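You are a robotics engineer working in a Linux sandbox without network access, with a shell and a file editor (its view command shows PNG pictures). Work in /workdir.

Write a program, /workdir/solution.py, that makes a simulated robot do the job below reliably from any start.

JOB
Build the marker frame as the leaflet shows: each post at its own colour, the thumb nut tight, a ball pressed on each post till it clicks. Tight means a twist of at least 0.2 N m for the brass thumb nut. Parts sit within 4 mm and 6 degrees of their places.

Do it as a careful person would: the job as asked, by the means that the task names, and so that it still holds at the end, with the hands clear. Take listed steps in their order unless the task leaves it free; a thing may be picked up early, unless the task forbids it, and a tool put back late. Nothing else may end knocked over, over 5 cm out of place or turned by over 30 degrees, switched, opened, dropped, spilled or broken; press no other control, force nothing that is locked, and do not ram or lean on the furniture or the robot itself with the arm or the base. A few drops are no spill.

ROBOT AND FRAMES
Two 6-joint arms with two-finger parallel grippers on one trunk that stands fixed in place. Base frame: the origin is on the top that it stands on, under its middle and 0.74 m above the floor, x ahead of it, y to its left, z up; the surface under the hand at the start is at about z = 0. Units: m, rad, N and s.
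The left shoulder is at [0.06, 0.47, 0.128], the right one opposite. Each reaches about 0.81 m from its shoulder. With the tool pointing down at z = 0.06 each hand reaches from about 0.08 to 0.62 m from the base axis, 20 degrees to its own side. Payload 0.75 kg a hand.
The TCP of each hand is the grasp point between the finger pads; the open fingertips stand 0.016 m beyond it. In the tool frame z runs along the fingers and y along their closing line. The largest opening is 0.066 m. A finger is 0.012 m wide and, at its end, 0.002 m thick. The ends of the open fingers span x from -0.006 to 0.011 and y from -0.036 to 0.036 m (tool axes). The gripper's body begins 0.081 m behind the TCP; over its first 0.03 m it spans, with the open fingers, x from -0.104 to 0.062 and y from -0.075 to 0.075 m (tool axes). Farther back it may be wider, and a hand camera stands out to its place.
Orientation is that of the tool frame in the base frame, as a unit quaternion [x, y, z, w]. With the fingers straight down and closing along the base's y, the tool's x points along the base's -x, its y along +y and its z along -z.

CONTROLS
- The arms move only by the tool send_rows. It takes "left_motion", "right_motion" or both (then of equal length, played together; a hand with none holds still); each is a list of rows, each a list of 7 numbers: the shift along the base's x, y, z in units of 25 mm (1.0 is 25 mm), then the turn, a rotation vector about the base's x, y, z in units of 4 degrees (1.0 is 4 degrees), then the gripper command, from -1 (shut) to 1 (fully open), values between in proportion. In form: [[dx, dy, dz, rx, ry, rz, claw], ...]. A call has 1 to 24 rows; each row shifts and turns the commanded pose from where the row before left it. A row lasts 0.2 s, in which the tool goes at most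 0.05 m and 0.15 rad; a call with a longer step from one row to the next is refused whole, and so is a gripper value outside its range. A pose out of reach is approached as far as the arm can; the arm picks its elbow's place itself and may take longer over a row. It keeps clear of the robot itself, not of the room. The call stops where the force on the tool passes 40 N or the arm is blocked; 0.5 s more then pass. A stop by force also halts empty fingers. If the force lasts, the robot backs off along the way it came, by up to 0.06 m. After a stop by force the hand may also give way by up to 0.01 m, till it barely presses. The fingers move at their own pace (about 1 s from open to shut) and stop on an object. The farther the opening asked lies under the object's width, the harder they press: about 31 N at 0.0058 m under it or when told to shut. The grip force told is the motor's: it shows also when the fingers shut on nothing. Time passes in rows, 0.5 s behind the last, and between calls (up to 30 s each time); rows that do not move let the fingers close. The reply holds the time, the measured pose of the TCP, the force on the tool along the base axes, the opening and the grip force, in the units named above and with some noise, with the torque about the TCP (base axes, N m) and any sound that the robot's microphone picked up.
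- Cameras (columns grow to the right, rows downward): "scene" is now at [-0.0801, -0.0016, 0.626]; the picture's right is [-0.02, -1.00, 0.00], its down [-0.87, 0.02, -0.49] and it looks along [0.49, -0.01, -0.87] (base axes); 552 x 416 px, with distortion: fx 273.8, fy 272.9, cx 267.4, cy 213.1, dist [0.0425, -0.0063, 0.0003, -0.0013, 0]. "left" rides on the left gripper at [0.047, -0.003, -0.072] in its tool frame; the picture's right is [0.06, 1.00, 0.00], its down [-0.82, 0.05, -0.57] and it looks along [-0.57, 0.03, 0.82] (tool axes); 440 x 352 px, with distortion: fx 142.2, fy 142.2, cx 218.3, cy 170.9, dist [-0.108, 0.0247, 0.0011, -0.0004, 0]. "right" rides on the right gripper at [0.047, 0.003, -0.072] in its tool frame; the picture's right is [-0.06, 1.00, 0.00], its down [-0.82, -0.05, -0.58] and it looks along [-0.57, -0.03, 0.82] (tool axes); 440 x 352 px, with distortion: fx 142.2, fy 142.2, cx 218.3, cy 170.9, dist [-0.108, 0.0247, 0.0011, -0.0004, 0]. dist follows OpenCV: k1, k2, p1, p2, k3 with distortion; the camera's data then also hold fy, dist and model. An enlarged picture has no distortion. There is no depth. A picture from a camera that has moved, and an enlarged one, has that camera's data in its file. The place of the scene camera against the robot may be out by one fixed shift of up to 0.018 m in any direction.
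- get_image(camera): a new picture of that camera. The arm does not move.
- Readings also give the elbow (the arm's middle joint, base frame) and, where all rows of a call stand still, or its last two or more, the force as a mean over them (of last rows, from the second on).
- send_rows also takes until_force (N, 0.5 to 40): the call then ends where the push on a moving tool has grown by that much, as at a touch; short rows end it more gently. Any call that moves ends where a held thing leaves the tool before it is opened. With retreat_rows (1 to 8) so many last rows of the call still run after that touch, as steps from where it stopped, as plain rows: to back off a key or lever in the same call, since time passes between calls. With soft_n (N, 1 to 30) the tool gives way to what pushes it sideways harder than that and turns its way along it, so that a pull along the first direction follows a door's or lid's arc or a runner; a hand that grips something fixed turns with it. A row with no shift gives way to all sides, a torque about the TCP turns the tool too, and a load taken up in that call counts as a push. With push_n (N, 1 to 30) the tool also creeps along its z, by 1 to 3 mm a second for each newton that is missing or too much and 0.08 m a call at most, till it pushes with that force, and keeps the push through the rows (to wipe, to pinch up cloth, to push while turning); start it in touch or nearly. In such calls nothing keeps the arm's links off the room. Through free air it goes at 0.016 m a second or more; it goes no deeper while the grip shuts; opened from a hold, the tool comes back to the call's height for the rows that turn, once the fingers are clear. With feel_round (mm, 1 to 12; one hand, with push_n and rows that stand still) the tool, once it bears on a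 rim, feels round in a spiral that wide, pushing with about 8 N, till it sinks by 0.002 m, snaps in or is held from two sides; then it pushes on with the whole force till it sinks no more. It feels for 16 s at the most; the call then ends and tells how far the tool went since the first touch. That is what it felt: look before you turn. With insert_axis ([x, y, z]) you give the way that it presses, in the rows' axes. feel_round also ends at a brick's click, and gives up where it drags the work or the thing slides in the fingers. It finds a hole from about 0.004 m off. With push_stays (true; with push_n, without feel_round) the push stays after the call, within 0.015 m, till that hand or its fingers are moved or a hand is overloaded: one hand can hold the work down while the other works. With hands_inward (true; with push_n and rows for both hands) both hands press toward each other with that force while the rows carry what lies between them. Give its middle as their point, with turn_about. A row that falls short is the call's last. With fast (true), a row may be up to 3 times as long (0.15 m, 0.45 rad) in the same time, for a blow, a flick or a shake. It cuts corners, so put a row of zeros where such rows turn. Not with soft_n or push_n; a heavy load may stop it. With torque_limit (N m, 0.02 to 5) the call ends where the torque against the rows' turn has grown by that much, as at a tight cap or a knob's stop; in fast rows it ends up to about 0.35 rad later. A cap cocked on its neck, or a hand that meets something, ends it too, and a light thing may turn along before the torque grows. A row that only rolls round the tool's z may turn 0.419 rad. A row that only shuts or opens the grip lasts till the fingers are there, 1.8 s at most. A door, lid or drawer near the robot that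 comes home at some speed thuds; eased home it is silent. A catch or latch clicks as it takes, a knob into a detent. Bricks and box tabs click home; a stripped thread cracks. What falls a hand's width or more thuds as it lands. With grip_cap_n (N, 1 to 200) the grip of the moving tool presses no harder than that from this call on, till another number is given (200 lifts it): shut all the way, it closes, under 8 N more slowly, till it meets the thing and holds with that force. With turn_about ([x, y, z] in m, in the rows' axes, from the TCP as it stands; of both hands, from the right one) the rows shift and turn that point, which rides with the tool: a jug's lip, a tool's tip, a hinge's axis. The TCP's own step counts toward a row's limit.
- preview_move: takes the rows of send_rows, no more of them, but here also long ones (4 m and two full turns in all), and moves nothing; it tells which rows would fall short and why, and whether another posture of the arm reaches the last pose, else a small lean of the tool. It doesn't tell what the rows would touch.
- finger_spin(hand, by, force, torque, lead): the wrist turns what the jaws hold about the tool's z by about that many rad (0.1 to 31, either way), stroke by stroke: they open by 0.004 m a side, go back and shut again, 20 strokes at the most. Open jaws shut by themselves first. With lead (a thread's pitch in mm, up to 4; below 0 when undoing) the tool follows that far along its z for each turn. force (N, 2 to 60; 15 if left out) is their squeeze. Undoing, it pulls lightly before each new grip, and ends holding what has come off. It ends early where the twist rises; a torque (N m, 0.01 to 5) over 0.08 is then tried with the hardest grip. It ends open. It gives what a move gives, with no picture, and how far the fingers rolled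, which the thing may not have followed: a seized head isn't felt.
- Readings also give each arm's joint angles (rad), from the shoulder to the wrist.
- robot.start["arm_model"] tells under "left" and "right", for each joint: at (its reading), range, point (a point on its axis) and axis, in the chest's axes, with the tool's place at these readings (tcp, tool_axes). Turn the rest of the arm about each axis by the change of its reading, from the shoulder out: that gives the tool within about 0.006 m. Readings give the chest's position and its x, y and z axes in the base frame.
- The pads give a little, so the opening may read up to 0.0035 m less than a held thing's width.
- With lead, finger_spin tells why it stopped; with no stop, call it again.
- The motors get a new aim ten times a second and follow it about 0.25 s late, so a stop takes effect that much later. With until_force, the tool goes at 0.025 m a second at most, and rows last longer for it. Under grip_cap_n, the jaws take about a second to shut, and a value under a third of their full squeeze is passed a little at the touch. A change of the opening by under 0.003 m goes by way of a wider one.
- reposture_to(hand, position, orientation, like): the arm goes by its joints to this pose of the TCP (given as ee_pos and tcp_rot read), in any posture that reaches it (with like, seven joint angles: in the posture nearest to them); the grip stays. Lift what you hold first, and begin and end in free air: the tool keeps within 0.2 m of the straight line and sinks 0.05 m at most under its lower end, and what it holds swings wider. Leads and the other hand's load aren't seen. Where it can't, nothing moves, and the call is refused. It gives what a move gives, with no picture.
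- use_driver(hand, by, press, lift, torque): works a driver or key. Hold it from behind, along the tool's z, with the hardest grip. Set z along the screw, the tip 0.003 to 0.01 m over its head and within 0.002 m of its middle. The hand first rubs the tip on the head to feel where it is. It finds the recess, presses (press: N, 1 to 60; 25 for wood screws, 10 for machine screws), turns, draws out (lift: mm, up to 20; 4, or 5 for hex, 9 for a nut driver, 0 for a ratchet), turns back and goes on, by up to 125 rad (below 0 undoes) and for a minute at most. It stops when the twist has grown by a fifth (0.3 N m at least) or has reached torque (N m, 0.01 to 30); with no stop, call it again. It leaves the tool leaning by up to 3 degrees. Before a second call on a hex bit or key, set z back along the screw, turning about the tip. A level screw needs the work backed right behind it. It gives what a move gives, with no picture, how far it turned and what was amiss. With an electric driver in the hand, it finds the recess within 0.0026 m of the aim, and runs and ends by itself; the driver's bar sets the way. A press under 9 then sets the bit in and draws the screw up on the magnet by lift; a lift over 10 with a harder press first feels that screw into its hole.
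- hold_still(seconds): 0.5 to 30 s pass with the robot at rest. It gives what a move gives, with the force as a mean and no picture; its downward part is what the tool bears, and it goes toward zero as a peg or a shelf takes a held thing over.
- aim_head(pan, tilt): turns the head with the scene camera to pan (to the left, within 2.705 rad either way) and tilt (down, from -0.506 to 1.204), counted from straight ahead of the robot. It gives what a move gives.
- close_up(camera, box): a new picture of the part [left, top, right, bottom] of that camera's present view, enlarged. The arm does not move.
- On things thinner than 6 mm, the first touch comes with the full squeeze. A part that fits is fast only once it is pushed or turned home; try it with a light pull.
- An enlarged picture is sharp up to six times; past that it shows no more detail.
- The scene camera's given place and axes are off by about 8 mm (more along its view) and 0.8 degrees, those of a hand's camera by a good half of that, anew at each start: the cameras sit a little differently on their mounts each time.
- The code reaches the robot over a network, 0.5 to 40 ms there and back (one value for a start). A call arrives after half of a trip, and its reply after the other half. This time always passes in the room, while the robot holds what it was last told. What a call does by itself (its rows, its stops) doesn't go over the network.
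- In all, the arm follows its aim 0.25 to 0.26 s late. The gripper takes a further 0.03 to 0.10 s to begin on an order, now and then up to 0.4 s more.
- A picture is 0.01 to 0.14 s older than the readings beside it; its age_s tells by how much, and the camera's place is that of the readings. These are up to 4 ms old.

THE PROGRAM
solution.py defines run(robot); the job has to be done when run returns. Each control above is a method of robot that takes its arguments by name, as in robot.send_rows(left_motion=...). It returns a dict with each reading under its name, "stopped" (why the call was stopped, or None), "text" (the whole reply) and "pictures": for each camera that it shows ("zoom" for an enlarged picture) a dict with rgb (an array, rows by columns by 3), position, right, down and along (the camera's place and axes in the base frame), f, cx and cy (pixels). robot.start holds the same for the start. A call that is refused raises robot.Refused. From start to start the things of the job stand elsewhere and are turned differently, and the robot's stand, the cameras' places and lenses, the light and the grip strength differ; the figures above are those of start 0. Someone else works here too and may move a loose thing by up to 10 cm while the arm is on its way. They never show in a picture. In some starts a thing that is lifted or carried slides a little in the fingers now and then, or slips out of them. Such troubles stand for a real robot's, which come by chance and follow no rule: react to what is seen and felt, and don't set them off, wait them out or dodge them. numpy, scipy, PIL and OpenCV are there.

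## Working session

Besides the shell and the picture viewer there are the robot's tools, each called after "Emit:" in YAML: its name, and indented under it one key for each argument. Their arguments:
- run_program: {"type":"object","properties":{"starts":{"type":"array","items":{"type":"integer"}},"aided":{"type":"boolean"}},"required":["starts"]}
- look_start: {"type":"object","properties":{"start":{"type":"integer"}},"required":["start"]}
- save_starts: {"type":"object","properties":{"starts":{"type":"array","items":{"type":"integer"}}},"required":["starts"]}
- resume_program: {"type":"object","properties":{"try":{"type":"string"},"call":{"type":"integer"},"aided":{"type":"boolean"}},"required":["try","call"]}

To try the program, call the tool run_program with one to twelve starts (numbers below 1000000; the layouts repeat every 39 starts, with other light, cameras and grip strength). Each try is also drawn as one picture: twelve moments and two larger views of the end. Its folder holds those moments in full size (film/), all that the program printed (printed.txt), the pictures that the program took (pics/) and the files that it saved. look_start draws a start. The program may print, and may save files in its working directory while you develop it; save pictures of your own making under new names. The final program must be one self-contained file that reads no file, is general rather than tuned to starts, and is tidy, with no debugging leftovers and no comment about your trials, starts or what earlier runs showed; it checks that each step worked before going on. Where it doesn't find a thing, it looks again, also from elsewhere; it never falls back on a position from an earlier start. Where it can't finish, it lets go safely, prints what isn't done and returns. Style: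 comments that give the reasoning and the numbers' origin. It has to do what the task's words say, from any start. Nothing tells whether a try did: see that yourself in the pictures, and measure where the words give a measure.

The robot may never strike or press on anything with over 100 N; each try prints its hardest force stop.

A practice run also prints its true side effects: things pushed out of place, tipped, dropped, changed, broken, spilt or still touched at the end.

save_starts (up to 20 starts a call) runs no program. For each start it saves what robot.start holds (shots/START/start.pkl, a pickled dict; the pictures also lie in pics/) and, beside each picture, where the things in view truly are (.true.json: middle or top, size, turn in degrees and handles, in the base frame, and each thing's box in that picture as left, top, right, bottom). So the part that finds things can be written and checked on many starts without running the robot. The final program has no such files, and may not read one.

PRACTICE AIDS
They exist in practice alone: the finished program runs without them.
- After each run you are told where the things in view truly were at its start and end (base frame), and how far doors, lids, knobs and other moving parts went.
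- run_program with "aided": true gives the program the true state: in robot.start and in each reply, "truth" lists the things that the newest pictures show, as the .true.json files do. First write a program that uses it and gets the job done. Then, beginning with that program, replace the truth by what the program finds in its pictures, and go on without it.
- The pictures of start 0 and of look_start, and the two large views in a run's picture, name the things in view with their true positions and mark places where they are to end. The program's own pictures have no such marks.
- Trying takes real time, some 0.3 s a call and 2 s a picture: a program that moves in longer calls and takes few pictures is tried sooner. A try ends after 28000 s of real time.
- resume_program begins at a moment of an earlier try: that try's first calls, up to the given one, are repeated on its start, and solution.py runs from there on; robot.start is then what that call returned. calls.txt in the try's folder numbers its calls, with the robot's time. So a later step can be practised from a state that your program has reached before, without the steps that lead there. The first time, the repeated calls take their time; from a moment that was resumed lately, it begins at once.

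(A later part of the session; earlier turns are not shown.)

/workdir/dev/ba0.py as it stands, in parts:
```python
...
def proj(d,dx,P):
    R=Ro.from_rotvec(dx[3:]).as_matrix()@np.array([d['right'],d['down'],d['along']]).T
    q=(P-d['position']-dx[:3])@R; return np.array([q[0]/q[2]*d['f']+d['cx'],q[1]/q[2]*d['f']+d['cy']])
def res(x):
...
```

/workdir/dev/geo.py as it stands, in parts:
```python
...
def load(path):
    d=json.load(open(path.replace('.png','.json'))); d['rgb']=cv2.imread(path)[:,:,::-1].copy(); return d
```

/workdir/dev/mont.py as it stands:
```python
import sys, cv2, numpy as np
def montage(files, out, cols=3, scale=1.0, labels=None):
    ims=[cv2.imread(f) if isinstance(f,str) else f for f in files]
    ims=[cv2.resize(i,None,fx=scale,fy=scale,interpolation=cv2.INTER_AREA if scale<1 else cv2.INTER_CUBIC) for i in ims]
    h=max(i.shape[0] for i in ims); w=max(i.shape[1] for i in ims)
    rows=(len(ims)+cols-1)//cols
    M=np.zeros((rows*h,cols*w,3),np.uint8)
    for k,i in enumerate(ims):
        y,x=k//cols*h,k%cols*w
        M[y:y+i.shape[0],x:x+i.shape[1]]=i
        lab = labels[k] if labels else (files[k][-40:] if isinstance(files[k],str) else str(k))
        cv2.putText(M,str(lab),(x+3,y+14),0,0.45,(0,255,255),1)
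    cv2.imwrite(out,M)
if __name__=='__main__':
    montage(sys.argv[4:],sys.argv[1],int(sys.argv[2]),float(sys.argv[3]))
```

View /workdir/view/a.png

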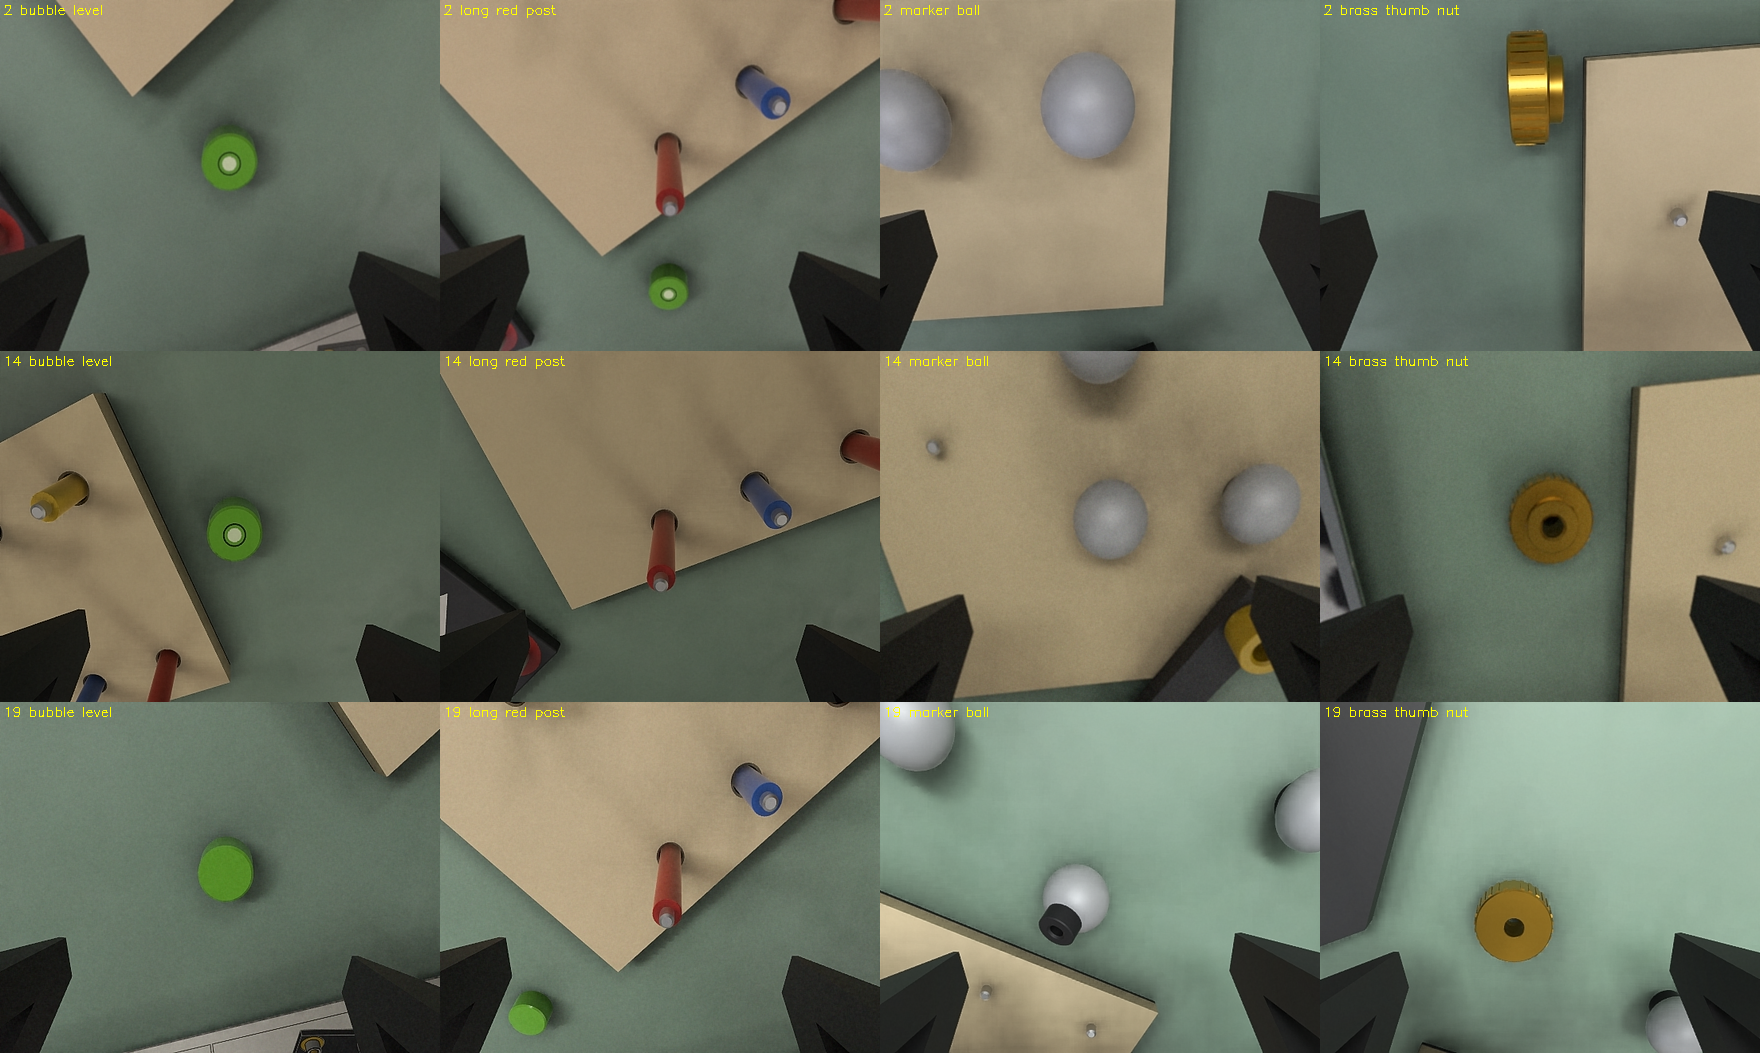

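View /workdir/view/b.png

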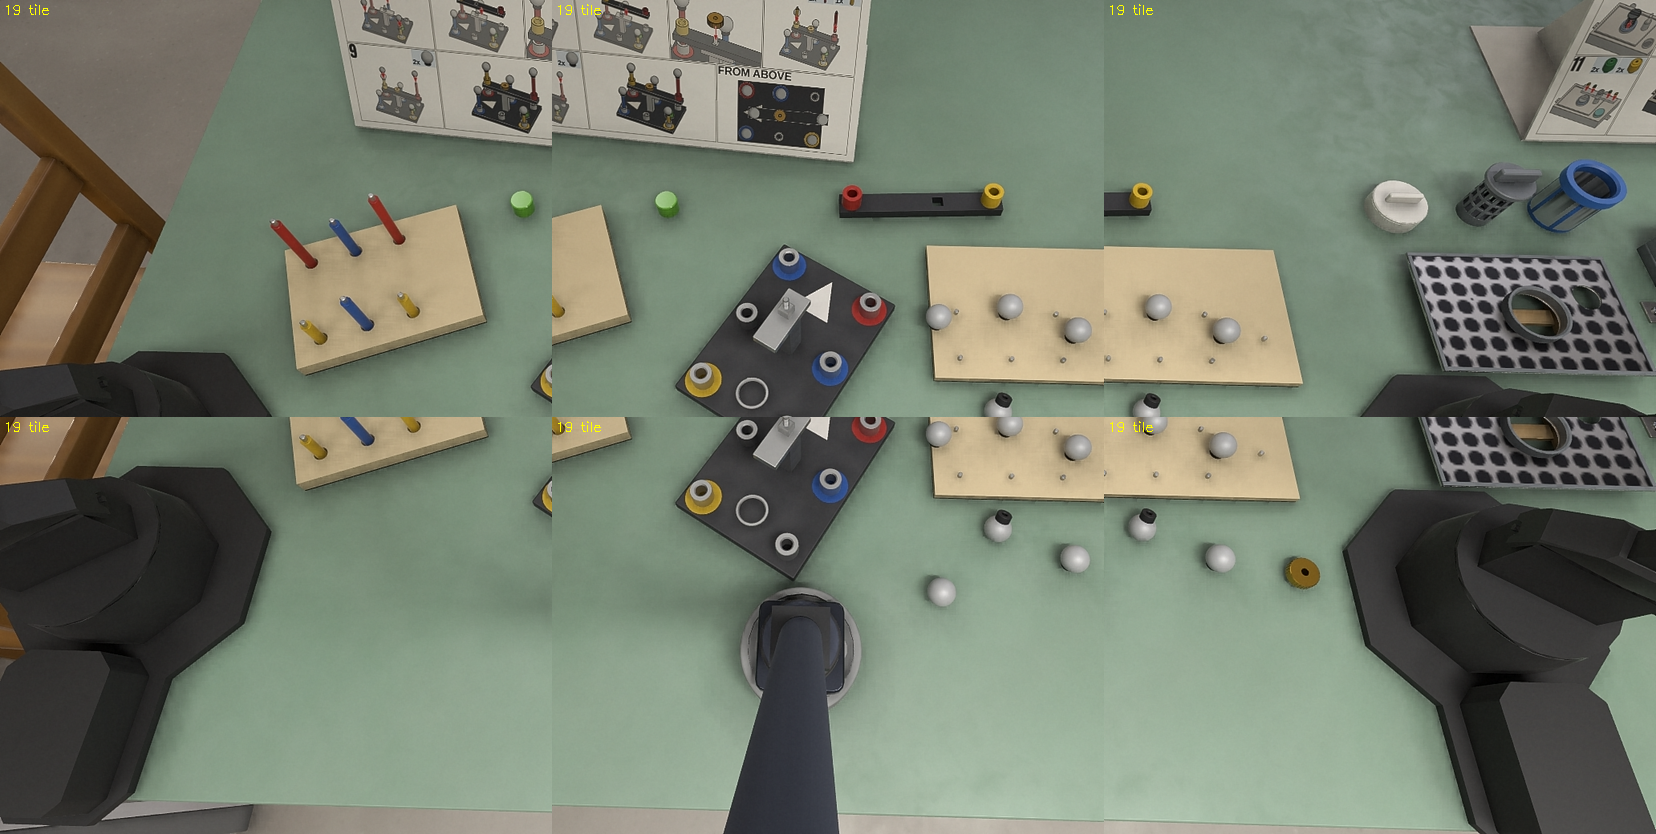

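```bash
cd /workdir; mkdir -p src; cat > src/a_geometry.py <<'E'
import itertools

import cv2
import numpy as np
from scipy.spatial.transform import Rotation

MM = 0.001
DEG = np.pi / 180
EX, EY, EZ = np.eye(3)


# ---------------------------------------------------------------- rigid poses

def rot(vector):
    return cv2.Rodrigues(np.asarray(vector, float))[0]


def rotvec(matrix):
    return Rotation.from_matrix(matrix[:3, :3]).as_rotvec()


def pose(place=(0, 0, 0), turn=None):
    out = np.eye(4)
    out[:3, 3] = place
    if turn is not None:
        out[:3, :3] = turn
    return out


def inv(frame):
    return pose(-frame[:3, 3] @ frame[:3, :3], frame[:3, :3].T)


def apply(frame, points):
    return np.asarray(points) @ frame[:3, :3].T + frame[:3, 3]


def norm(vectors):
    return np.sqrt(np.sum(np.square(vectors), axis=-1))


def unit(vectors):
    return vectors / np.maximum(norm(vectors), 1e-12)[..., None]


def shifted(frame, by):
    return pose(frame[:3, 3] + by, frame[:3, :3])


def nudged(frame, step):
    """The frame shifted by step[:3] and turned about its own origin by step[3:]."""
    return pose(frame[:3, 3] + step[:3], rot(step[3:]) @ frame[:3, :3])


def gap(frame, goal):
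    """The step with which nudged() takes frame to goal."""
    return np.r_[goal[:3, 3] - frame[:3, 3], rotvec(goal[:3, :3] @ frame[:3, :3].T)]


def turned(frame, vector, about):
    turn = rot(vector)
    return pose(about - turn @ about, turn) @ frame


def swing(start, end):
    """The rotation vector of the shortest turn from one direction to another."""
    axis = np.cross(start, end)
    if norm(axis) < 1e-9:
        return np.zeros(3) if start @ end > 0 else np.pi * unit(np.cross(start, [0.6, 0.8, 0]))
    return unit(axis) * np.arctan2(norm(axis), start @ end)


def standing(place, axis=EZ):
    return pose(place, rot(swing(EZ, axis)))


def tilt(frame):
    return np.arccos(np.clip(frame[2, 2], -1, 1))


def heading(angle):
    return np.array([np.cos(angle), np.sin(angle), 0.0])


def wrap(angle):
    return (angle + np.pi) % (2 * np.pi) - np.pi


def pointing_down(place, yaw, lean=0.0):
    """A tool pose with the fingers down; a positive lean lowers the camera's side."""
    return pose(place, rot(EZ * yaw) @ np.diag([-1.0, 1.0, -1.0]) @ rot(-EY * lean))


# --------------------------------------------------------------------- solids
# Things are modelled as a few solids each. A solid tells where rays hit it
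# (what hides what), how far points are from it (clearance), and its edges as
# seen from an eye: points, tangents and the direction that leads off it.

def circle(centre, radius, step, across=(EX, EY)):
    count = int(np.clip(2 * np.pi * abs(radius) / step, 16, 90))
    angle = np.arange(count)[:, None] * 2 * np.pi / count
    out = np.cos(angle) * across[0] + np.sin(angle) * across[1]
    along = np.cos(angle) * across[1] - np.sin(angle) * across[0]
    return np.hstack([centre + radius * out, along, out])


def line(start, end, out, step):
    count = int(np.clip(norm(end - start) / step, 2, 30))
    share = (np.arange(count)[:, None] + 0.5) / count
    rest = np.tile(np.r_[unit(end - start), out], (count, 1))
    return np.hstack([start + share * (end - start), rest])


class Cylinder:
    """Upright in its thing's frame, sizes in mm. `traced` names the edges to fit."""

    def __init__(self, colour, radius, low, high, at=(0, 0), traced="outline", bore=0.0):
        self.colour, self.traced = colour, traced
        self.radius, self.bore, self.half = radius * MM, bore * MM, (high - low) / 2 * MM
        self.centre = np.array([*at, (low + high) / 2]) * MM
        self.reach = np.hypot(self.radius, self.half)

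    def hit(self, eye, rays):
        eye = eye - self.centre
        a = np.maximum(rays[:, 0] ** 2 + rays[:, 1] ** 2, 1e-12)
        b = rays[:, :2] @ eye[:2]
        square = b * b - a * (eye[:2] @ eye[:2] - self.radius ** 2)
        root = np.sqrt(np.maximum(square, 0))
        caps = (np.array([[-self.half], [self.half]]) - eye[2]) / (rays[:, 2] + 1e-12)
        near = np.maximum((-b - root) / a, caps.min(0))
        far = np.minimum((-b + root) / a, caps.max(0))
        return np.where((square > 0) & (near <= far) & (far > 0), near, np.inf)

    def distance(self, points):
        points = points - self.centre
        side, end = norm(points[:, :2]) - self.radius, np.abs(points[:, 2]) - self.half
        outside = np.hypot(np.maximum(side, 0), np.maximum(end, 0))
        return outside + np.minimum(np.maximum(side, end), 0)

    def edges(self, eye, step):
        eye = eye - self.centre
        for sign in (1, -1):
            middle = self.centre + sign * self.half * EZ
            facing = sign * eye[2] > self.half
            if facing and self.bore:
                yield "hole", circle(middle, self.bore, step)
            rim = circle(middle, self.radius, step)
            # A rim is outline where just one of the cap and the wall faces the eye.
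            outline = (rim[:, 6:8] @ eye[:2] > self.radius) != facing
            if self.traced == "cap":
                if facing:
                    yield self.colour, rim
            elif self.traced:
                yield self.colour, rim[outline]
        away = norm(eye[:2])
        if self.traced == "outline" and away > self.radius * 1.05:
            for sign in (1, -1):
                out = heading(np.arctan2(eye[1], eye[0]) + sign * np.arccos(self.radius / away))
                middle = self.centre + out * self.radius
                yield self.colour, line(middle - self.half * EZ, middle + self.half * EZ, out, step)


class Sphere:
    def __init__(self, colour, radius):
        self.colour, self.traced = colour, "outline"
        self.radius = self.reach = radius * MM
        self.centre = np.zeros(3)

    def hit(self, eye, rays):
        b = rays @ eye
        square = b * b - (eye @ eye - self.radius ** 2)
        return np.where((square > 0) & (b < 0), -b - np.sqrt(np.abs(square)), np.inf)

    def distance(self, points):
        return norm(points) - self.radius

    def edges(self, eye, step):
        share = min((self.radius / norm(eye)) ** 2, 0.99)
        first = unit(np.cross(eye, [0.6, 0.8, 0.01]))
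        across = first, np.cross(unit(eye), first)
        yield self.colour, circle(eye * share, self.radius * np.sqrt(1 - share), step, across)


class Prism:
    """The convex solid between two polygons with matching corners, in mm."""

    def __init__(self, colour, base, cap, traced="outline"):
        self.colour, self.traced = colour, traced
        self.corners = np.array([*base, *cap], float) * MM
        self.centre = self.corners.mean(0)
        self.reach = norm(self.corners - self.centre).max()
        n = len(base)
        faces = [list(range(n, 2 * n)), list(range(n))]
        faces += [[i, (i + 1) % n, n + (i + 1) % n, n + i] for i in range(n)]
        middles = np.array([self.corners[face].mean(0) for face in faces])
        normals = np.array([np.linalg.svd(self.corners[face] - middle)[2][2]
                            for face, middle in zip(faces, middles)])
        self.normals = normals * np.sign(np.sum(normals * (middles - self.centre), 1))[:, None]
        self.offsets = np.sum(self.normals * middles, 1)
        self.seams = [(i, j, *sorted(set(faces[i]) & set(faces[j])))
                      for i, j in itertools.combinations(range(n + 2), 2)
                      if len(set(faces[i]) & set(faces[j])) == 2]

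    def hit(self, eye, rays):
        slope = rays @ self.normals.T + 1e-12
        reach = (self.offsets - self.normals @ eye) / slope
        near = np.where(slope < 0, reach, -np.inf).max(1)
        far = np.where(slope > 0, reach, np.inf).min(1)
        return np.where((near <= far) & (far > 0), near, np.inf)

    def distance(self, points):
        return (points @ self.normals.T - self.offsets).max(1)

    def edges(self, eye, step):
        facing = self.normals @ eye > self.offsets
        for i, j, a, b in self.seams:
            if (i == 0 and facing[0]) if self.traced == "cap" else facing[i] != facing[j]:
                seen, other = (i, j) if facing[i] else (j, i)
                out = unit(np.cross(self.corners[b] - self.corners[a], self.normals[seen]))
                out *= np.sign(out @ self.normals[other])
                yield self.colour, line(self.corners[a], self.corners[b], out, step)


def slab(colour, outline, low, high, traced="outline"):
    return Prism(colour, [(*p, low) for p in outline], [(*p, high) for p in outline], traced)


def box(colour, x, y, z, traced="outline"):
    return slab(colour, [(x[0], y[0]), (x[1], y[0]), (x[1], y[1]), (x[0], y[1])], *z, traced)


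class Thing:
    def __init__(self, kind, solids, frame):
        self.kind, self.solids, self.frame = kind, solids, frame

    @property
    def place(self):
        return self.frame[:3, 3]

    @property
    def axis(self):
        return self.frame[:3, 2]

    def at(self, frame):
        return Thing(self.kind, self.solids, frame)

    def hit(self, eye, rays):
        eye, rays = apply(inv(self.frame), eye), rays @ self.frame[:3, :3]
        return np.min([solid.hit(eye, rays) for solid in self.solids], axis=0)

    def distance(self, points):
        points = apply(inv(self.frame), points)
        return np.min([solid.distance(points) for solid in self.solids], axis=0)


E
cat > src/c_vision.py <<'E'
# ------------------------------------------------------------------- pictures

def ramp(value, zero, one):
    return np.clip((value - zero) / (one - zero), 0, 1)


# Hue, its tolerance (degrees), and the saturations over which a pixel goes from
# "not this paint" to "this paint". Bare wood shares the hue of yellow and
# brass but stays under a saturation of 0.42.
PAINTS = {"red": (0, 22, 0.25, 0.5), "blue": (222, 25, 0.2, 0.45), "yellow": (47, 18, 0.42, 0.62),
          "brass": (41, 20, 0.42, 0.62), "green": (100, 28, 0.3, 0.5)}


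def likeness(colour, rgb):
    """From 0 to 1: how much white-balanced pixels look like the named surface."""
    shape = rgb.shape[:-1]
    hsv = cv2.cvtColor(np.float32(rgb).reshape(-1, 1, 3), cv2.COLOR_RGB2HSV)
    hue, saturation, value = (hsv[:, 0, i].reshape(shape) for i in range(3))
    saturation = saturation * value / (value + 6)  # near black, grain alone gives colour
    if colour in PAINTS:
        middle, tolerance, low, high = PAINTS[colour]
        off = np.abs((hue - middle + 180) % 360 - 180)
        return ramp(off, tolerance, 0.6 * tolerance) * ramp(saturation, low, high)
    if colour == "grey":
        # Grey picks up a bluish cast in the shade; the mat and the wood never do.
        bluish = ramp(np.abs(hue - 250), 70, 40)
        return ramp(saturation - 0.08 * bluish, 0.2, 0.05) * ramp(value, 40, 75)
    lightness = ramp(np.log(value + 10), np.log(15), np.log(265))
    return lightness if colour == "light" else 1 - lightness


class View:
    """A picture, its lens, and the pose of its camera (x right, y down, z along)."""

    def __init__(self, picture, gains=1.0):
        self.rgb = cv2.GaussianBlur(np.float32(picture["rgb"] * gains), (0, 0), 0.7)
        self.size = np.array(self.rgb.shape[1::-1])
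        self.focal = np.array([picture["f"], picture.get("fy", picture["f"])])
        self.middle = np.array([picture["cx"], picture["cy"]])
        self.lens = np.array(picture.get("dist", np.zeros(5)), float)
        axes = np.array([picture["right"], picture["down"], picture["along"]]).T
        self.frame = pose(picture["position"], Rotation.from_matrix(axes).as_matrix())
        self.riders = []  # what moves with the camera and blocks its sight, in its frame

    @property
    def eye(self):
        return self.frame[:3, 3]

    def project(self, points):
        local = (points - self.eye) @ self.frame[:3, :3]
        flat = np.clip(local[..., :2] / np.maximum(local[..., 2:], 1e-4), -4, 4)
        if self.lens.any():
            k1, k2, p1, p2, k3 = self.lens
            x, y = flat[..., 0], flat[..., 1]
            r2 = x * x + y * y
            radial = 1 + r2 * (k1 + r2 * (k2 + r2 * k3))
            flat = np.stack([x * radial + 2 * p1 * x * y + p2 * (r2 + 2 * x * x),
                             y * radial + 2 * p2 * x * y + p1 * (r2 + 2 * y * y)], -1)
        return flat * self.focal + self.middle

    def rays(self, pixels):
        flat = (np.asarray(pixels, float) - self.middle) / self.focal
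        flat = cv2.undistortPoints(flat.reshape(-1, 1, 2), np.eye(3), self.lens).reshape(flat.shape)
        return unit(np.concatenate([flat, np.ones_like(flat[..., :1])], -1)) @ self.frame[:3, :3].T

    def at_height(self, pixels, height):
        rays = self.rays(pixels)
        return self.eye + rays * ((height - self.eye[2]) / np.minimum(rays[..., 2:], -1e-3))

    def pixel_size(self, point):
        return max((point - self.eye) @ self.frame[:3, 2], 0.03) / self.focal[0]

    def inside(self, pixels, margin=0):
        return np.all((pixels >= margin) & (pixels <= self.size - 1 - margin), axis=-1)

    def sample(self, pixels):
        pixels = np.float32(pixels)
        grid = pixels.reshape(-1, pixels.shape[-2], 2)
        rgb = cv2.remap(self.rgb, grid, None, cv2.INTER_LINEAR, borderMode=cv2.BORDER_REPLICATE)
        return rgb.reshape(*pixels.shape[:-1], 3)

    def unhidden(self, points, things):
        rays, reach = unit(points - self.eye), norm(points - self.eye)
        clear = np.ones(len(points), bool)
        for thing in [*things, *(rider.at(self.frame @ rider.frame) for rider in self.riders)]:
            clear &= thing.hit(self.eye, rays) > reach - 0.8 * MM
        return clear


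# ------------------------------------------------------ fitting models to edges

class Outline:
    """The edges of some things that a view should show, sampled every few pixels."""

    def __init__(self, view, things, others=(), spacing=5):
        self.view = view
        rows, colours = [np.zeros((0, 9))], []
        for thing in things:
            eye, turn = apply(inv(thing.frame), view.eye), thing.frame[:3, :3].T
            for solid in thing.solids:
                step = spacing * view.pixel_size(apply(thing.frame, solid.centre))
                for colour, edge in solid.edges(eye, step) if solid.traced else ():
                    rows.append(np.hstack([apply(thing.frame, edge[:, :3]),
                                           edge[:, 3:6] @ turn, edge[:, 6:] @ turn]))
                    colours += [colour] * len(edge)
        points, along, out = np.hsplit(np.vstack(rows), 3)
        pixels = view.project(points)
        normals = unit(view.project(points + 1e-4 * along) - pixels)[:, ::-1] * [1, -1]
        normals *= np.sign(np.sum(normals * (view.project(points + 1e-4 * out) - pixels), 1))[:, None]
        keep = view.inside(pixels, 3) & view.unhidden(points + 1e-4 * out, [*things, *others])
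        self.points, self.pixels, self.normals = points[keep], pixels[keep], normals[keep]
        self.colours = np.array(colours, str)[keep]

    def search(self, reach):
        """Rates every pixel up to `reach` along each normal as that point's edge."""
        side = 3  # pixels from an edge at which its two sides are judged
        self.steps = np.arange(-reach, reach + 1)
        steps = np.arange(-reach - side, reach + side + 1)
        strip = self.pixels[:, None] + steps[:, None] * self.normals[:, None]
        across = (self.normals[:, ::-1] * [1.2, -1.2])[:, None]
        rgb = sum(self.view.sample(strip + k * across) for k in (-1, 0, 1)) / 3
        slope = norm(rgb[:, 2:] - rgb[:, :-2])
        before, here, after = (slope[:, side - 1 + k:][:, :len(self.steps)] for k in (-1, 0, 1))
        self.offsets = self.steps + np.clip(
            0.5 * (after - before) / np.maximum(2 * here - before - after, 1e-3), -0.5, 0.5)
        self.rating = (here >= before) * (here >= after) * ramp(here, 2.5, 6) * here / (here + 12)
        for colour in set(self.colours):
            mine = self.colours == colour
            like = likeness(colour, rgb[mine])
            fall = like[:, :-2 * side] - like[:, 2 * side:]
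            self.rating[mine] *= ramp(fall, 0.01, 0.4 if colour in PAINTS else 0.15)

    def match(self, moved, spread):
        """For points shifted by `moved` pixels: the nearest good edges and their ratings."""
        rating = self.rating * np.exp(-0.5 * ((self.offsets - moved[:, None]) / spread) ** 2)
        best = np.arange(len(moved)), rating.argmax(1)
        return self.offsets[best], rating[best]

    def slopes(self, about):
        """Pixels along the normals for each shift, and each turn about a point."""
        arms = self.points - about
        moves = [np.broadcast_to(e, arms.shape) for e in np.eye(3)]
        moves += [np.cross(e, arms) for e in np.eye(3)]
        pixels = self.view.project(self.points + 1e-6 * np.array(moves))
        return np.sum((pixels - self.pixels) * self.normals, -1).T / 1e-6


class Fit:
    """Moves things, as one body, till their edges lie on those in the views.

    `doubt` holds the standard deviations of the guess: three of shift, then
    three of turn about the first thing's origin, along `axes`. The result is
    the `motion`, the first thing's new `frame`, the `support` (the share of
    edge points that found their edge), their `count`, and the `weight` (inverse
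    covariance) that the pictures alone give.
    """

    def __init__(self, views, things, doubt, others=(), axes=np.eye(3)):
        first = things[0].frame
        basis = np.kron(np.eye(2), axes) * doubt
        state = np.zeros(6)  # in units of the doubt
        self.frame, self.motion = first, np.eye(4)
        self.support, self.count, self.weight = 0.0, 0, np.zeros((6, 6))
        for attempt in range(5):
            now = [thing.at(self.motion @ thing.frame) for thing in things]
            outlines = [Outline(view, now, others) for view in views]
            outlines = [outline for outline in outlines if len(outline.points)]
            if sum(len(outline.points) for outline in outlines) < 8:
                self.support = 0.0
                return
            raw = np.vstack([outline.slopes(self.frame[:3, 3]) for outline in outlines])
            slopes = raw @ basis
            spread = np.clip(np.percentile(norm(slopes), 80), 2, 22) if attempt == 0 else 2.0
            for outline in outlines:
                outline.search(int(2.5 * spread) + 2)
            edges = outlines[0]
            edges.rating = np.vstack([outline.rating for outline in outlines])
            edges.offsets = np.vstack([outline.offsets for outline in outlines])
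            step, weights, misses = self.settle(edges, slopes, state, spread)
            state = state + step
            self.frame = nudged(first, basis @ state)
            self.motion = self.frame @ inv(first)
            found = (weights > 0.08) & (np.abs(misses) < 1.2)
            self.support, self.count = found.mean(), found.sum()
            self.weight = (raw.T * weights) @ raw
            if attempt and np.abs(slopes @ step).max() < 1.0:
                break

    @staticmethod
    def settle(edges, slopes, state, spread):
        """Weighted least squares, looking for edges in an ever narrower band."""
        step = np.zeros(6)
        for width in np.geomspace(1.5 * spread, 1.0, 6 + int(spread)):
            offsets, weights = edges.match(slopes @ step, width)
            weighted = slopes.T * weights / width ** 2
            step = np.linalg.solve(weighted @ slopes + np.eye(6), weighted @ offsets - state)
        return step, weights, offsets - slopes @ step


def doubts(across, along, lean, spin):
    """Standard deviations for Fit from mm across and along z and degrees of lean and spin."""
    return np.array([across * MM, across * MM, along * MM, lean * DEG, lean * DEG, spin * DEG])


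E
cat > dev/lib.py <<'E'
import glob,pickle,sys,time
for _f in sorted(glob.glob('/workdir/src/[a-y]*.py')): exec(compile(open(_f).read(),_f,'exec'))
np.set_printoptions(precision=2,suppress=True,linewidth=200)
from mont import montage
def draw(view,things,others=(),scale=2,im=None):
    if im is None: im=cv2.resize(np.uint8(np.clip(view.rgb[:,:,::-1],0,255)),None,fx=scale,fy=scale,interpolation=cv2.INTER_CUBIC)
    o=Outline(view,things,others)
    if len(o.points):
        o.search(4); off,w=o.match(np.zeros(len(o.points)),1.0)
        for p,a,b in zip(o.pixels,off,w):
            cv2.circle(im,tuple(np.int32(np.round(((p+.5)*scale-.5)*16))),16,(0,255,0) if b>.08 and abs(a)<1.2 else (255,0,255),-1,cv2.LINE_AA,4)
    return im
E
cat > dev/pl1.py <<'E'
from lib import *
P0=dict(sx=76,sy=48,top=28,sr=10,bore=5.4,disc=17,t0=-83,t1=-40,tw=20,rx=64,rr=15,ri=13,rz=14,h0=-23,h1=36,hw=12,hz=82,dz=10.2)
def plate(d):
    S=[box('dark',(-95,95),(-68,68),(0,10),None)]
    for c,(i,j) in (('red',(-1,1)),('blue',(0,1)),(None,(1,1)),('blue',(-1,-1)),(None,(0,-1)),('yellow',(1,-1))):
        at=(i*d['sx'],j*d['sy'])
        S.append(Cylinder('light',d['sr'],10,d['top'],at,'cap',0))
        if c: S.append(Cylinder(c,d['disc'],10,d['dz'],at,'cap'))
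    S.append(slab('light',[(d['t0'],0),(d['t1'],-d['tw']),(d['t1'],d['tw'])],10,d['dz'],'cap'))
    S.append(Cylinder('light',d['rr'],10,d['rz'],(d['rx'],0),'cap',d['ri']))
    S.append(box('light',(-10,10),(-10,10),(10,76),None))
    S.append(box('light',(d['h0'],d['h1']),(-d['hw'],d['hw']),(76,d['hz']),'cap'))
    S.append(box('light',(-5,5),(-5,5),(82,92),None)); S.append(Cylinder('light',3,82,109,(0,0),None))
    return S
FING=[Prism('dark',[(-6,s*33,16),(7,s*33,16),(7,s*36,16),(-6,s*36,16)],[(-30,s*33,-60),(30,s*33,-60),(30,s*80,-60),(-30,s*80,-60)]) for s in (1,-1)]
def data():
  out=[]
  for s in (2,14,19,24):
    S,log=pickle.load(open(f'/workdir/runs/005_start{s}/log.pkl','rb'))
    t=[t for t in S['truth'] if t['name']=='marker plate'][0]
    F=pose([*t['centre'][:2],0],rot(EZ*t['yaw']*DEG))
    for e in log:
        if e[0]=='move': mv=e
        if e[0]=='pic' and e[1] in('plate','marker plate'):
            v=View(e[3]); h=e[2]
            if h!='scene':
                T=pose(mv[3][h+'_ee_pos'],Rotation.from_quat(mv[3][h+'_tcp_rot']).as_matrix())
                v.riders=[Thing('f',FING,inv(v.frame)@T)]
            out.append((s,h,v,F,mv,S))
  return out
def locate(v,th,d=doubts(6,6,2.5,2.5)):
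    # coarse: shift in the image
    best=None
    for dx,dy in itertools.product((0,-.012,.012,-.024,.024),repeat=2):
        g=th.at(shifted(th.frame,[dx,dy,0]))
        f=Fit([v],[g],d)
        if best is None or f.support>best.support: best=f
        if f.support>.6: break
    return Fit([v],[th.at(best.frame)],doubts(3,3,3,3))
if __name__=='__main__':
    ims=[];res=[]
    for s,h,v,F,mv,S in data():
        th=Thing('plate',plate(P0),F); t=time.time()
        f=locate(v,th); res.append(f.frame)
        print(s,h,v.lens.any(),'%.2f'%f.support,f.count,gap(F,f.frame)/doubts(1,1,1,1),'%.2f'%(time.time()-t)) if f.support<.6 or len(ims)<8 else 0
        ims.append(draw(v,[th.at(f.frame)]))
    pickle.dump(res,open('/workdir/dev/pl1.pkl','wb'))
    montage([ims[i] for i in (0,2,4,14)],'/workdir/view/a.png',2,0.9)
E
cd dev; python3 pl1.py
```

```text
2 scene False 0.80 259 [  2.4   -6.21 -13.19  -0.12  -1.15  -1.32] 0.03
2 left True 0.77 169 [ 1.72 10.5  -2.81  1.66  0.55 -0.09] 0.02
2 left False 0.82 215 [ 2.41 11.18 -3.06  1.71  0.43 -0.04] 0.02
2 left True 0.80 169 [ 2.05  7.14 -3.54  1.69  0.41 -0.13] 0.02
2 left False 0.87 229 [ 2.67  6.96 -3.15  1.82  0.3   0.  ] 0.02
2 left True 0.89 195 [-2.02  5.75 -3.18  1.7   0.91 -0.1 ] 0.02
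2 left False 0.79 218 [-2.14  5.23 -2.72  1.88  0.94 -0.18] 0.02
2 left True 0.76 152 [ 2.31  7.71 -1.27  1.43  0.61 -0.16] 0.02
```

View /workdir/view/a.png

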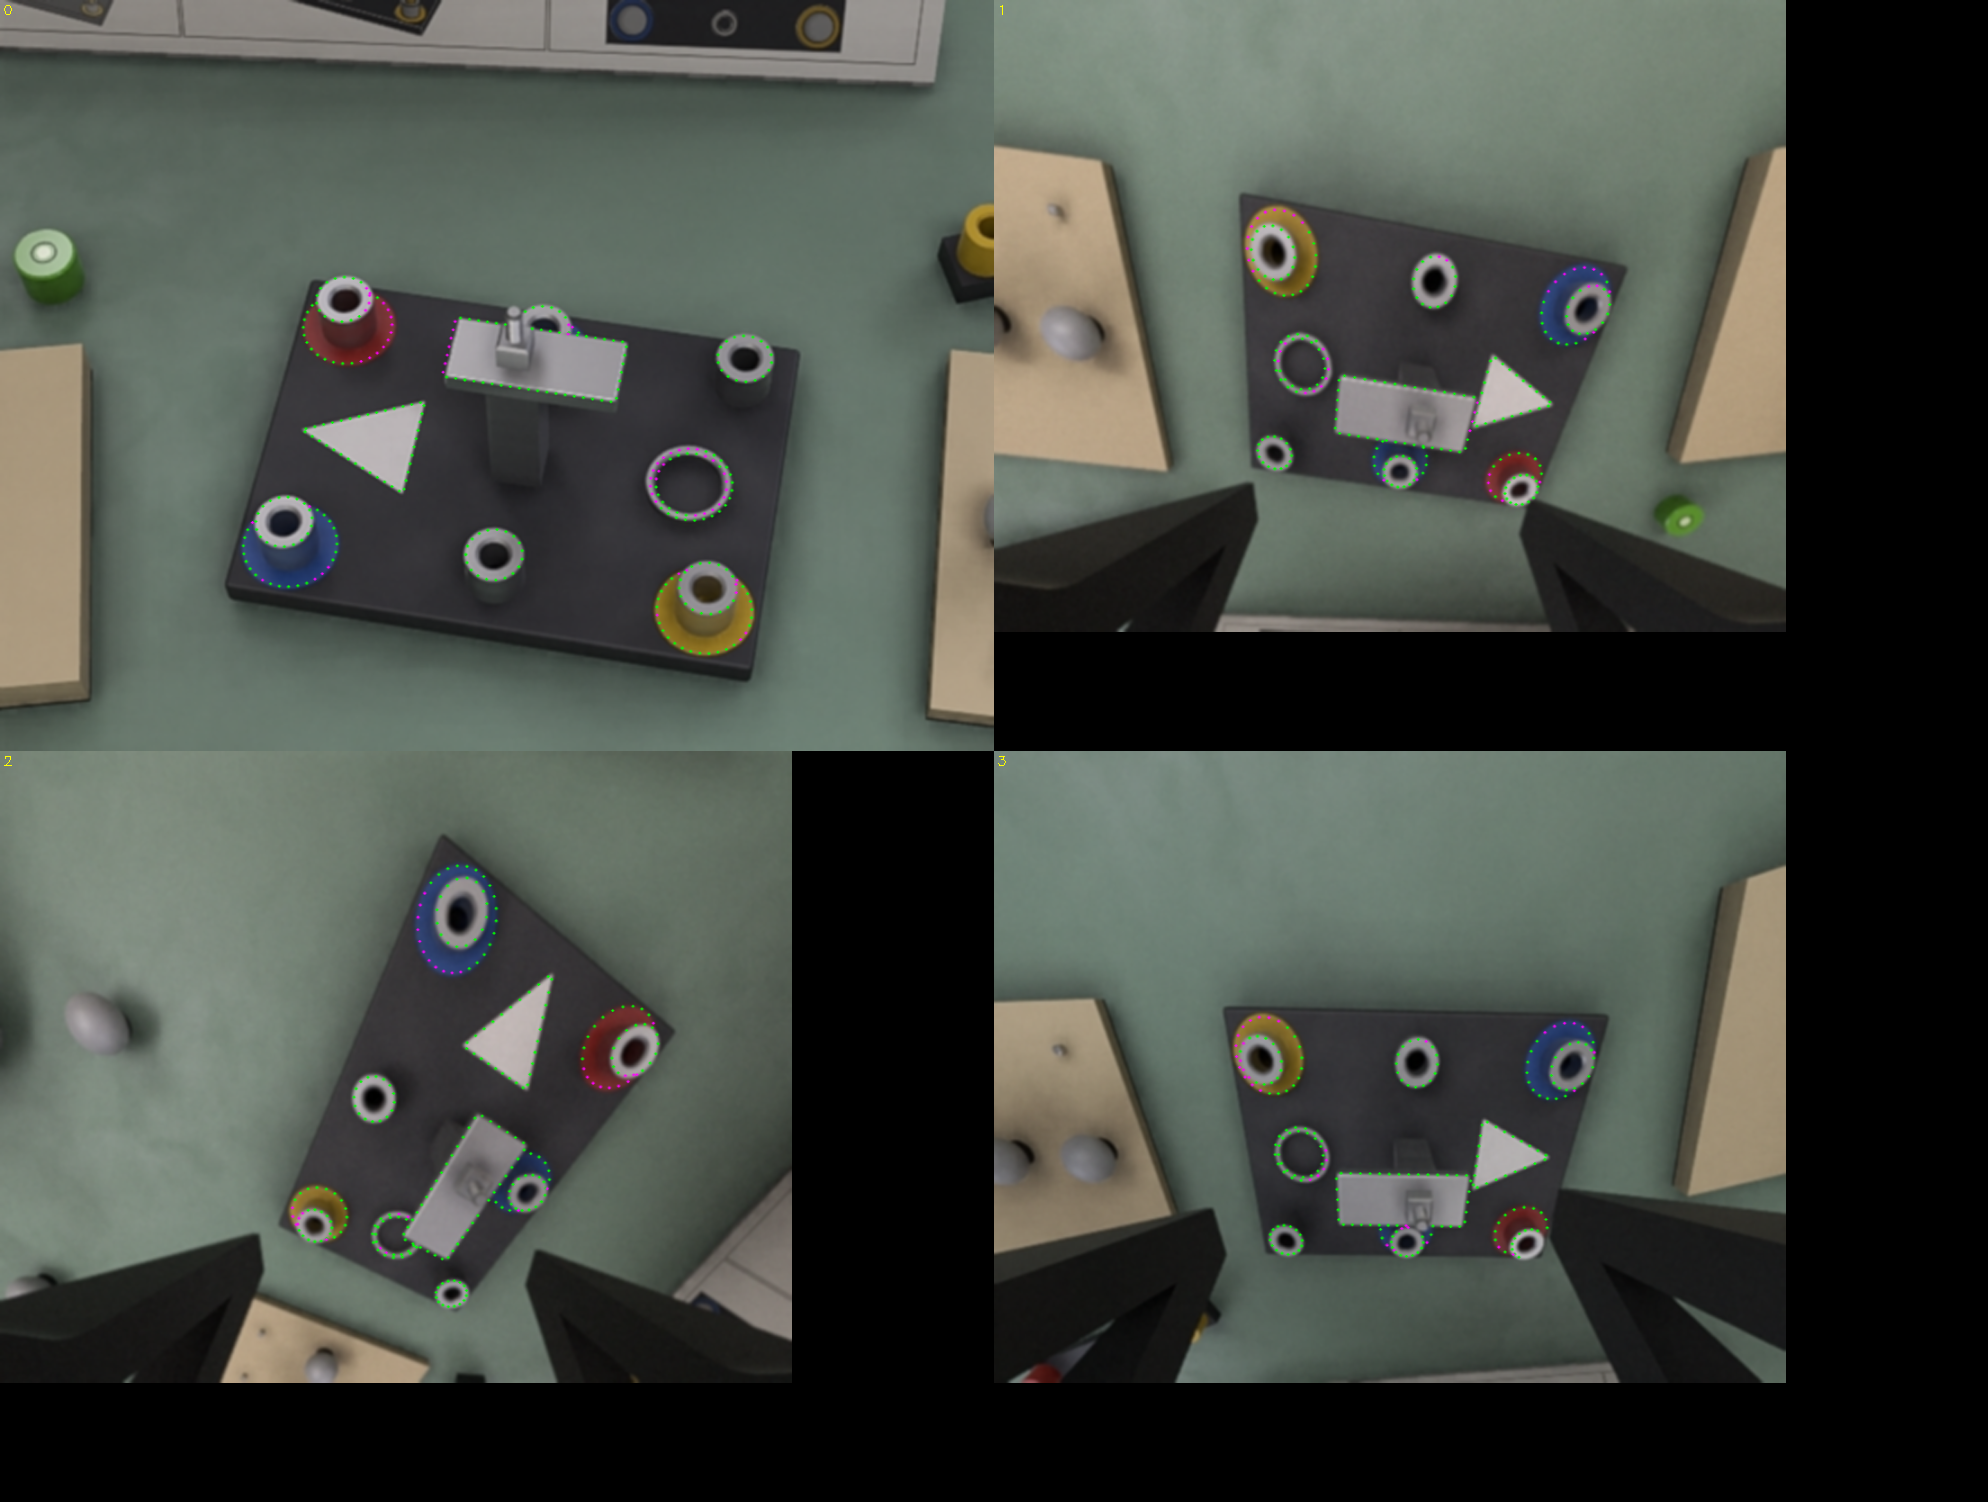

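```bash
cd /workdir/dev; cat >> lib.py <<'E'
def refine(groups,build,P,free,doubt=doubts(5,5,5,5),iters=5,sig=1.0,others=None,reach=4,verbose=True):
    """groups: list of [views, frame]; joint refinement of size parameters."""
    P=dict(P)
    for it in range(iters):
        H=np.eye(len(free))/sig**2; b=np.zeros(len(free)); ss=[];sup=[]
        S0=build(P); Sd=[build({**P,k:P[k]+1e-4}) for k in free]
        for g in groups:
            for v in g[0]:
                if not hasattr(v,'m0'): v.m0=v.middle.copy()
                v.middle=v.m0+[P.get('ox',0),P.get('oy',0)]
            oth=g[2] if len(g)>2 else ()
            f=Fit(g[0],[Thing('x',S0,g[1])],doubt,oth); g[1]=f.frame; sup.append(f.support)
            A=[];B=[];r=[];W=[]
            for v in g[0]:
                o=Outline(v,[Thing('x',S0,g[1])],oth); od=[Outline(v,[Thing('x',S,g[1])],oth) for S in Sd]
                if not len(o.points) or any(len(d.points)!=len(o.points) for d in od): continue
                o.search(reach); off,w=o.match(np.zeros(len(o.points)),reach/2.5 if it<2 else .8)
                J=np.array([np.sum((d.pixels-o.pixels)*o.normals,1)/1e-4 for d in od]).T
                for i,k in enumerate(('ox','oy')):
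                    if k in free: J[:,free.index(k)]=o.normals[:,i]
                A.append(o.slopes(g[1][:3,3])*doubt);B.append(J);r.append(off);W.append(w)
            if not A: continue
            A,B,r,W=np.vstack(A),np.vstack(B),np.concatenate(r),np.concatenate(W)
            Ai=np.linalg.inv((A.T*W)@A+np.eye(6)); C=(B.T*W)@A
            H+=(B.T*W)@B-C@Ai@C.T; b+=(B.T*W)@r-C@Ai@((A.T*W)@r); ss.append(np.sqrt((W*r*r).sum()/W.sum()))
        for k,d in zip(free,np.linalg.solve(H,b)): P[k]+=d
    print('rms %.3f support %.2f min %.2f'%(np.mean(ss),np.mean(sup),np.min(sup)),' '.join('%s=%.2f(%.2f)'%(k,P[k],s*.4) for k,s in zip(free,np.sqrt(np.diag(np.linalg.inv(H))))))
    return P
E
cat > pl2.py <<'E'
from pl1 import *
def plate(d):
    S=[box('dark',(-95,95),(-68,68),(d['z0'],10),'outline')]
    for c,(i,j) in (('red',(-1,1)),('blue',(0,1)),(None,(1,1)),('blue',(-1,-1)),(None,(0,-1)),('yellow',(1,-1))):
        at=(i*d['sx']+d['x0'],j*d['sy']+d['y0'])
        S.append(Cylinder('light',d['sr'],10,d['top'],at,'cap',0))
        if c: S.append(Cylinder(c,d['disc'],9,d['dz'],at,'cap'))
    S.append(slab('light',[(d['t0'],0),(d['t1'],-d['tw']),(d['t1'],d['tw'])],9,d['tz'],'cap'))
    S.append(Cylinder('light',d['rr'],10,d['rz'],(d['rx'],d['ry']),'cap',d['ri']))
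    S.append(box('light',(-10,10),(-10,10),(10,76),None))
    S.append(box('light',(d['h0'],d['h1']),(-d['hw'],d['hw']),(76,d['hz']),'cap'))
    S.append(box('light',(-5,5),(-5,5),(82,92),None)); S.append(Cylinder('light',3,82,109,(0,0),None))
    return S
D=data(); res=pickle.load(open('pl1.pkl','rb'))
G={}
for (s,h,v,F,mv,S),f in zip(D,res): G.setdefault((s,h,id(mv)),[[],f])[0].append(v)
P0.update(z0=0,x0=0,y0=0,tz=10.2,ry=0,ox=0,oy=0); del P0['bore']
P=refine(list(G.values()),plate,P0,list(P0),iters=6)
out=[]
seen=set()
for s,h,v,F,mv,S in D:
    k=(s,h,id(mv))
    if k in seen: continue
    seen.add(k); f=Fit(G[k][0],[Thing('p',plate(P),G[k][1])],doubts(3,3,3,3))
    out.append((s,h,v.frame,F,f.frame,f.weight,mv,{k:S[k] for k in ('arm_model','chest position')}))
pickle.dump(out,open('pl2.pkl','wb'))
E
time python3 pl2.py
```

```text
rms 0.193 support 0.88 min 0.77 sx=75.04(0.01) sy=48.02(0.01) top=28.95(0.04) sr=10.37(0.01) disc=17.52(0.01) t0=-82.65(0.05) t1=-39.79(0.02) tw=20.35(0.03) rx=62.06(0.02) rr=15.52(0.01) ri=12.46(0.01) rz=15.65(0.05) h0=-21.73(0.03) h1=35.90(0.03) hw=11.92(0.01) hz=80.70(0.06) dz=11.35(0.05) z0=0.89(0.09) x0=0.02(0.01) y0=0.02(0.01) tz=11.64(0.05) ry=0.05(0.01) ox=-0.59(0.02) oy=-0.69(0.02)
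real	0m46.771s
user	0m46.747s
sys	0m0.184s
```

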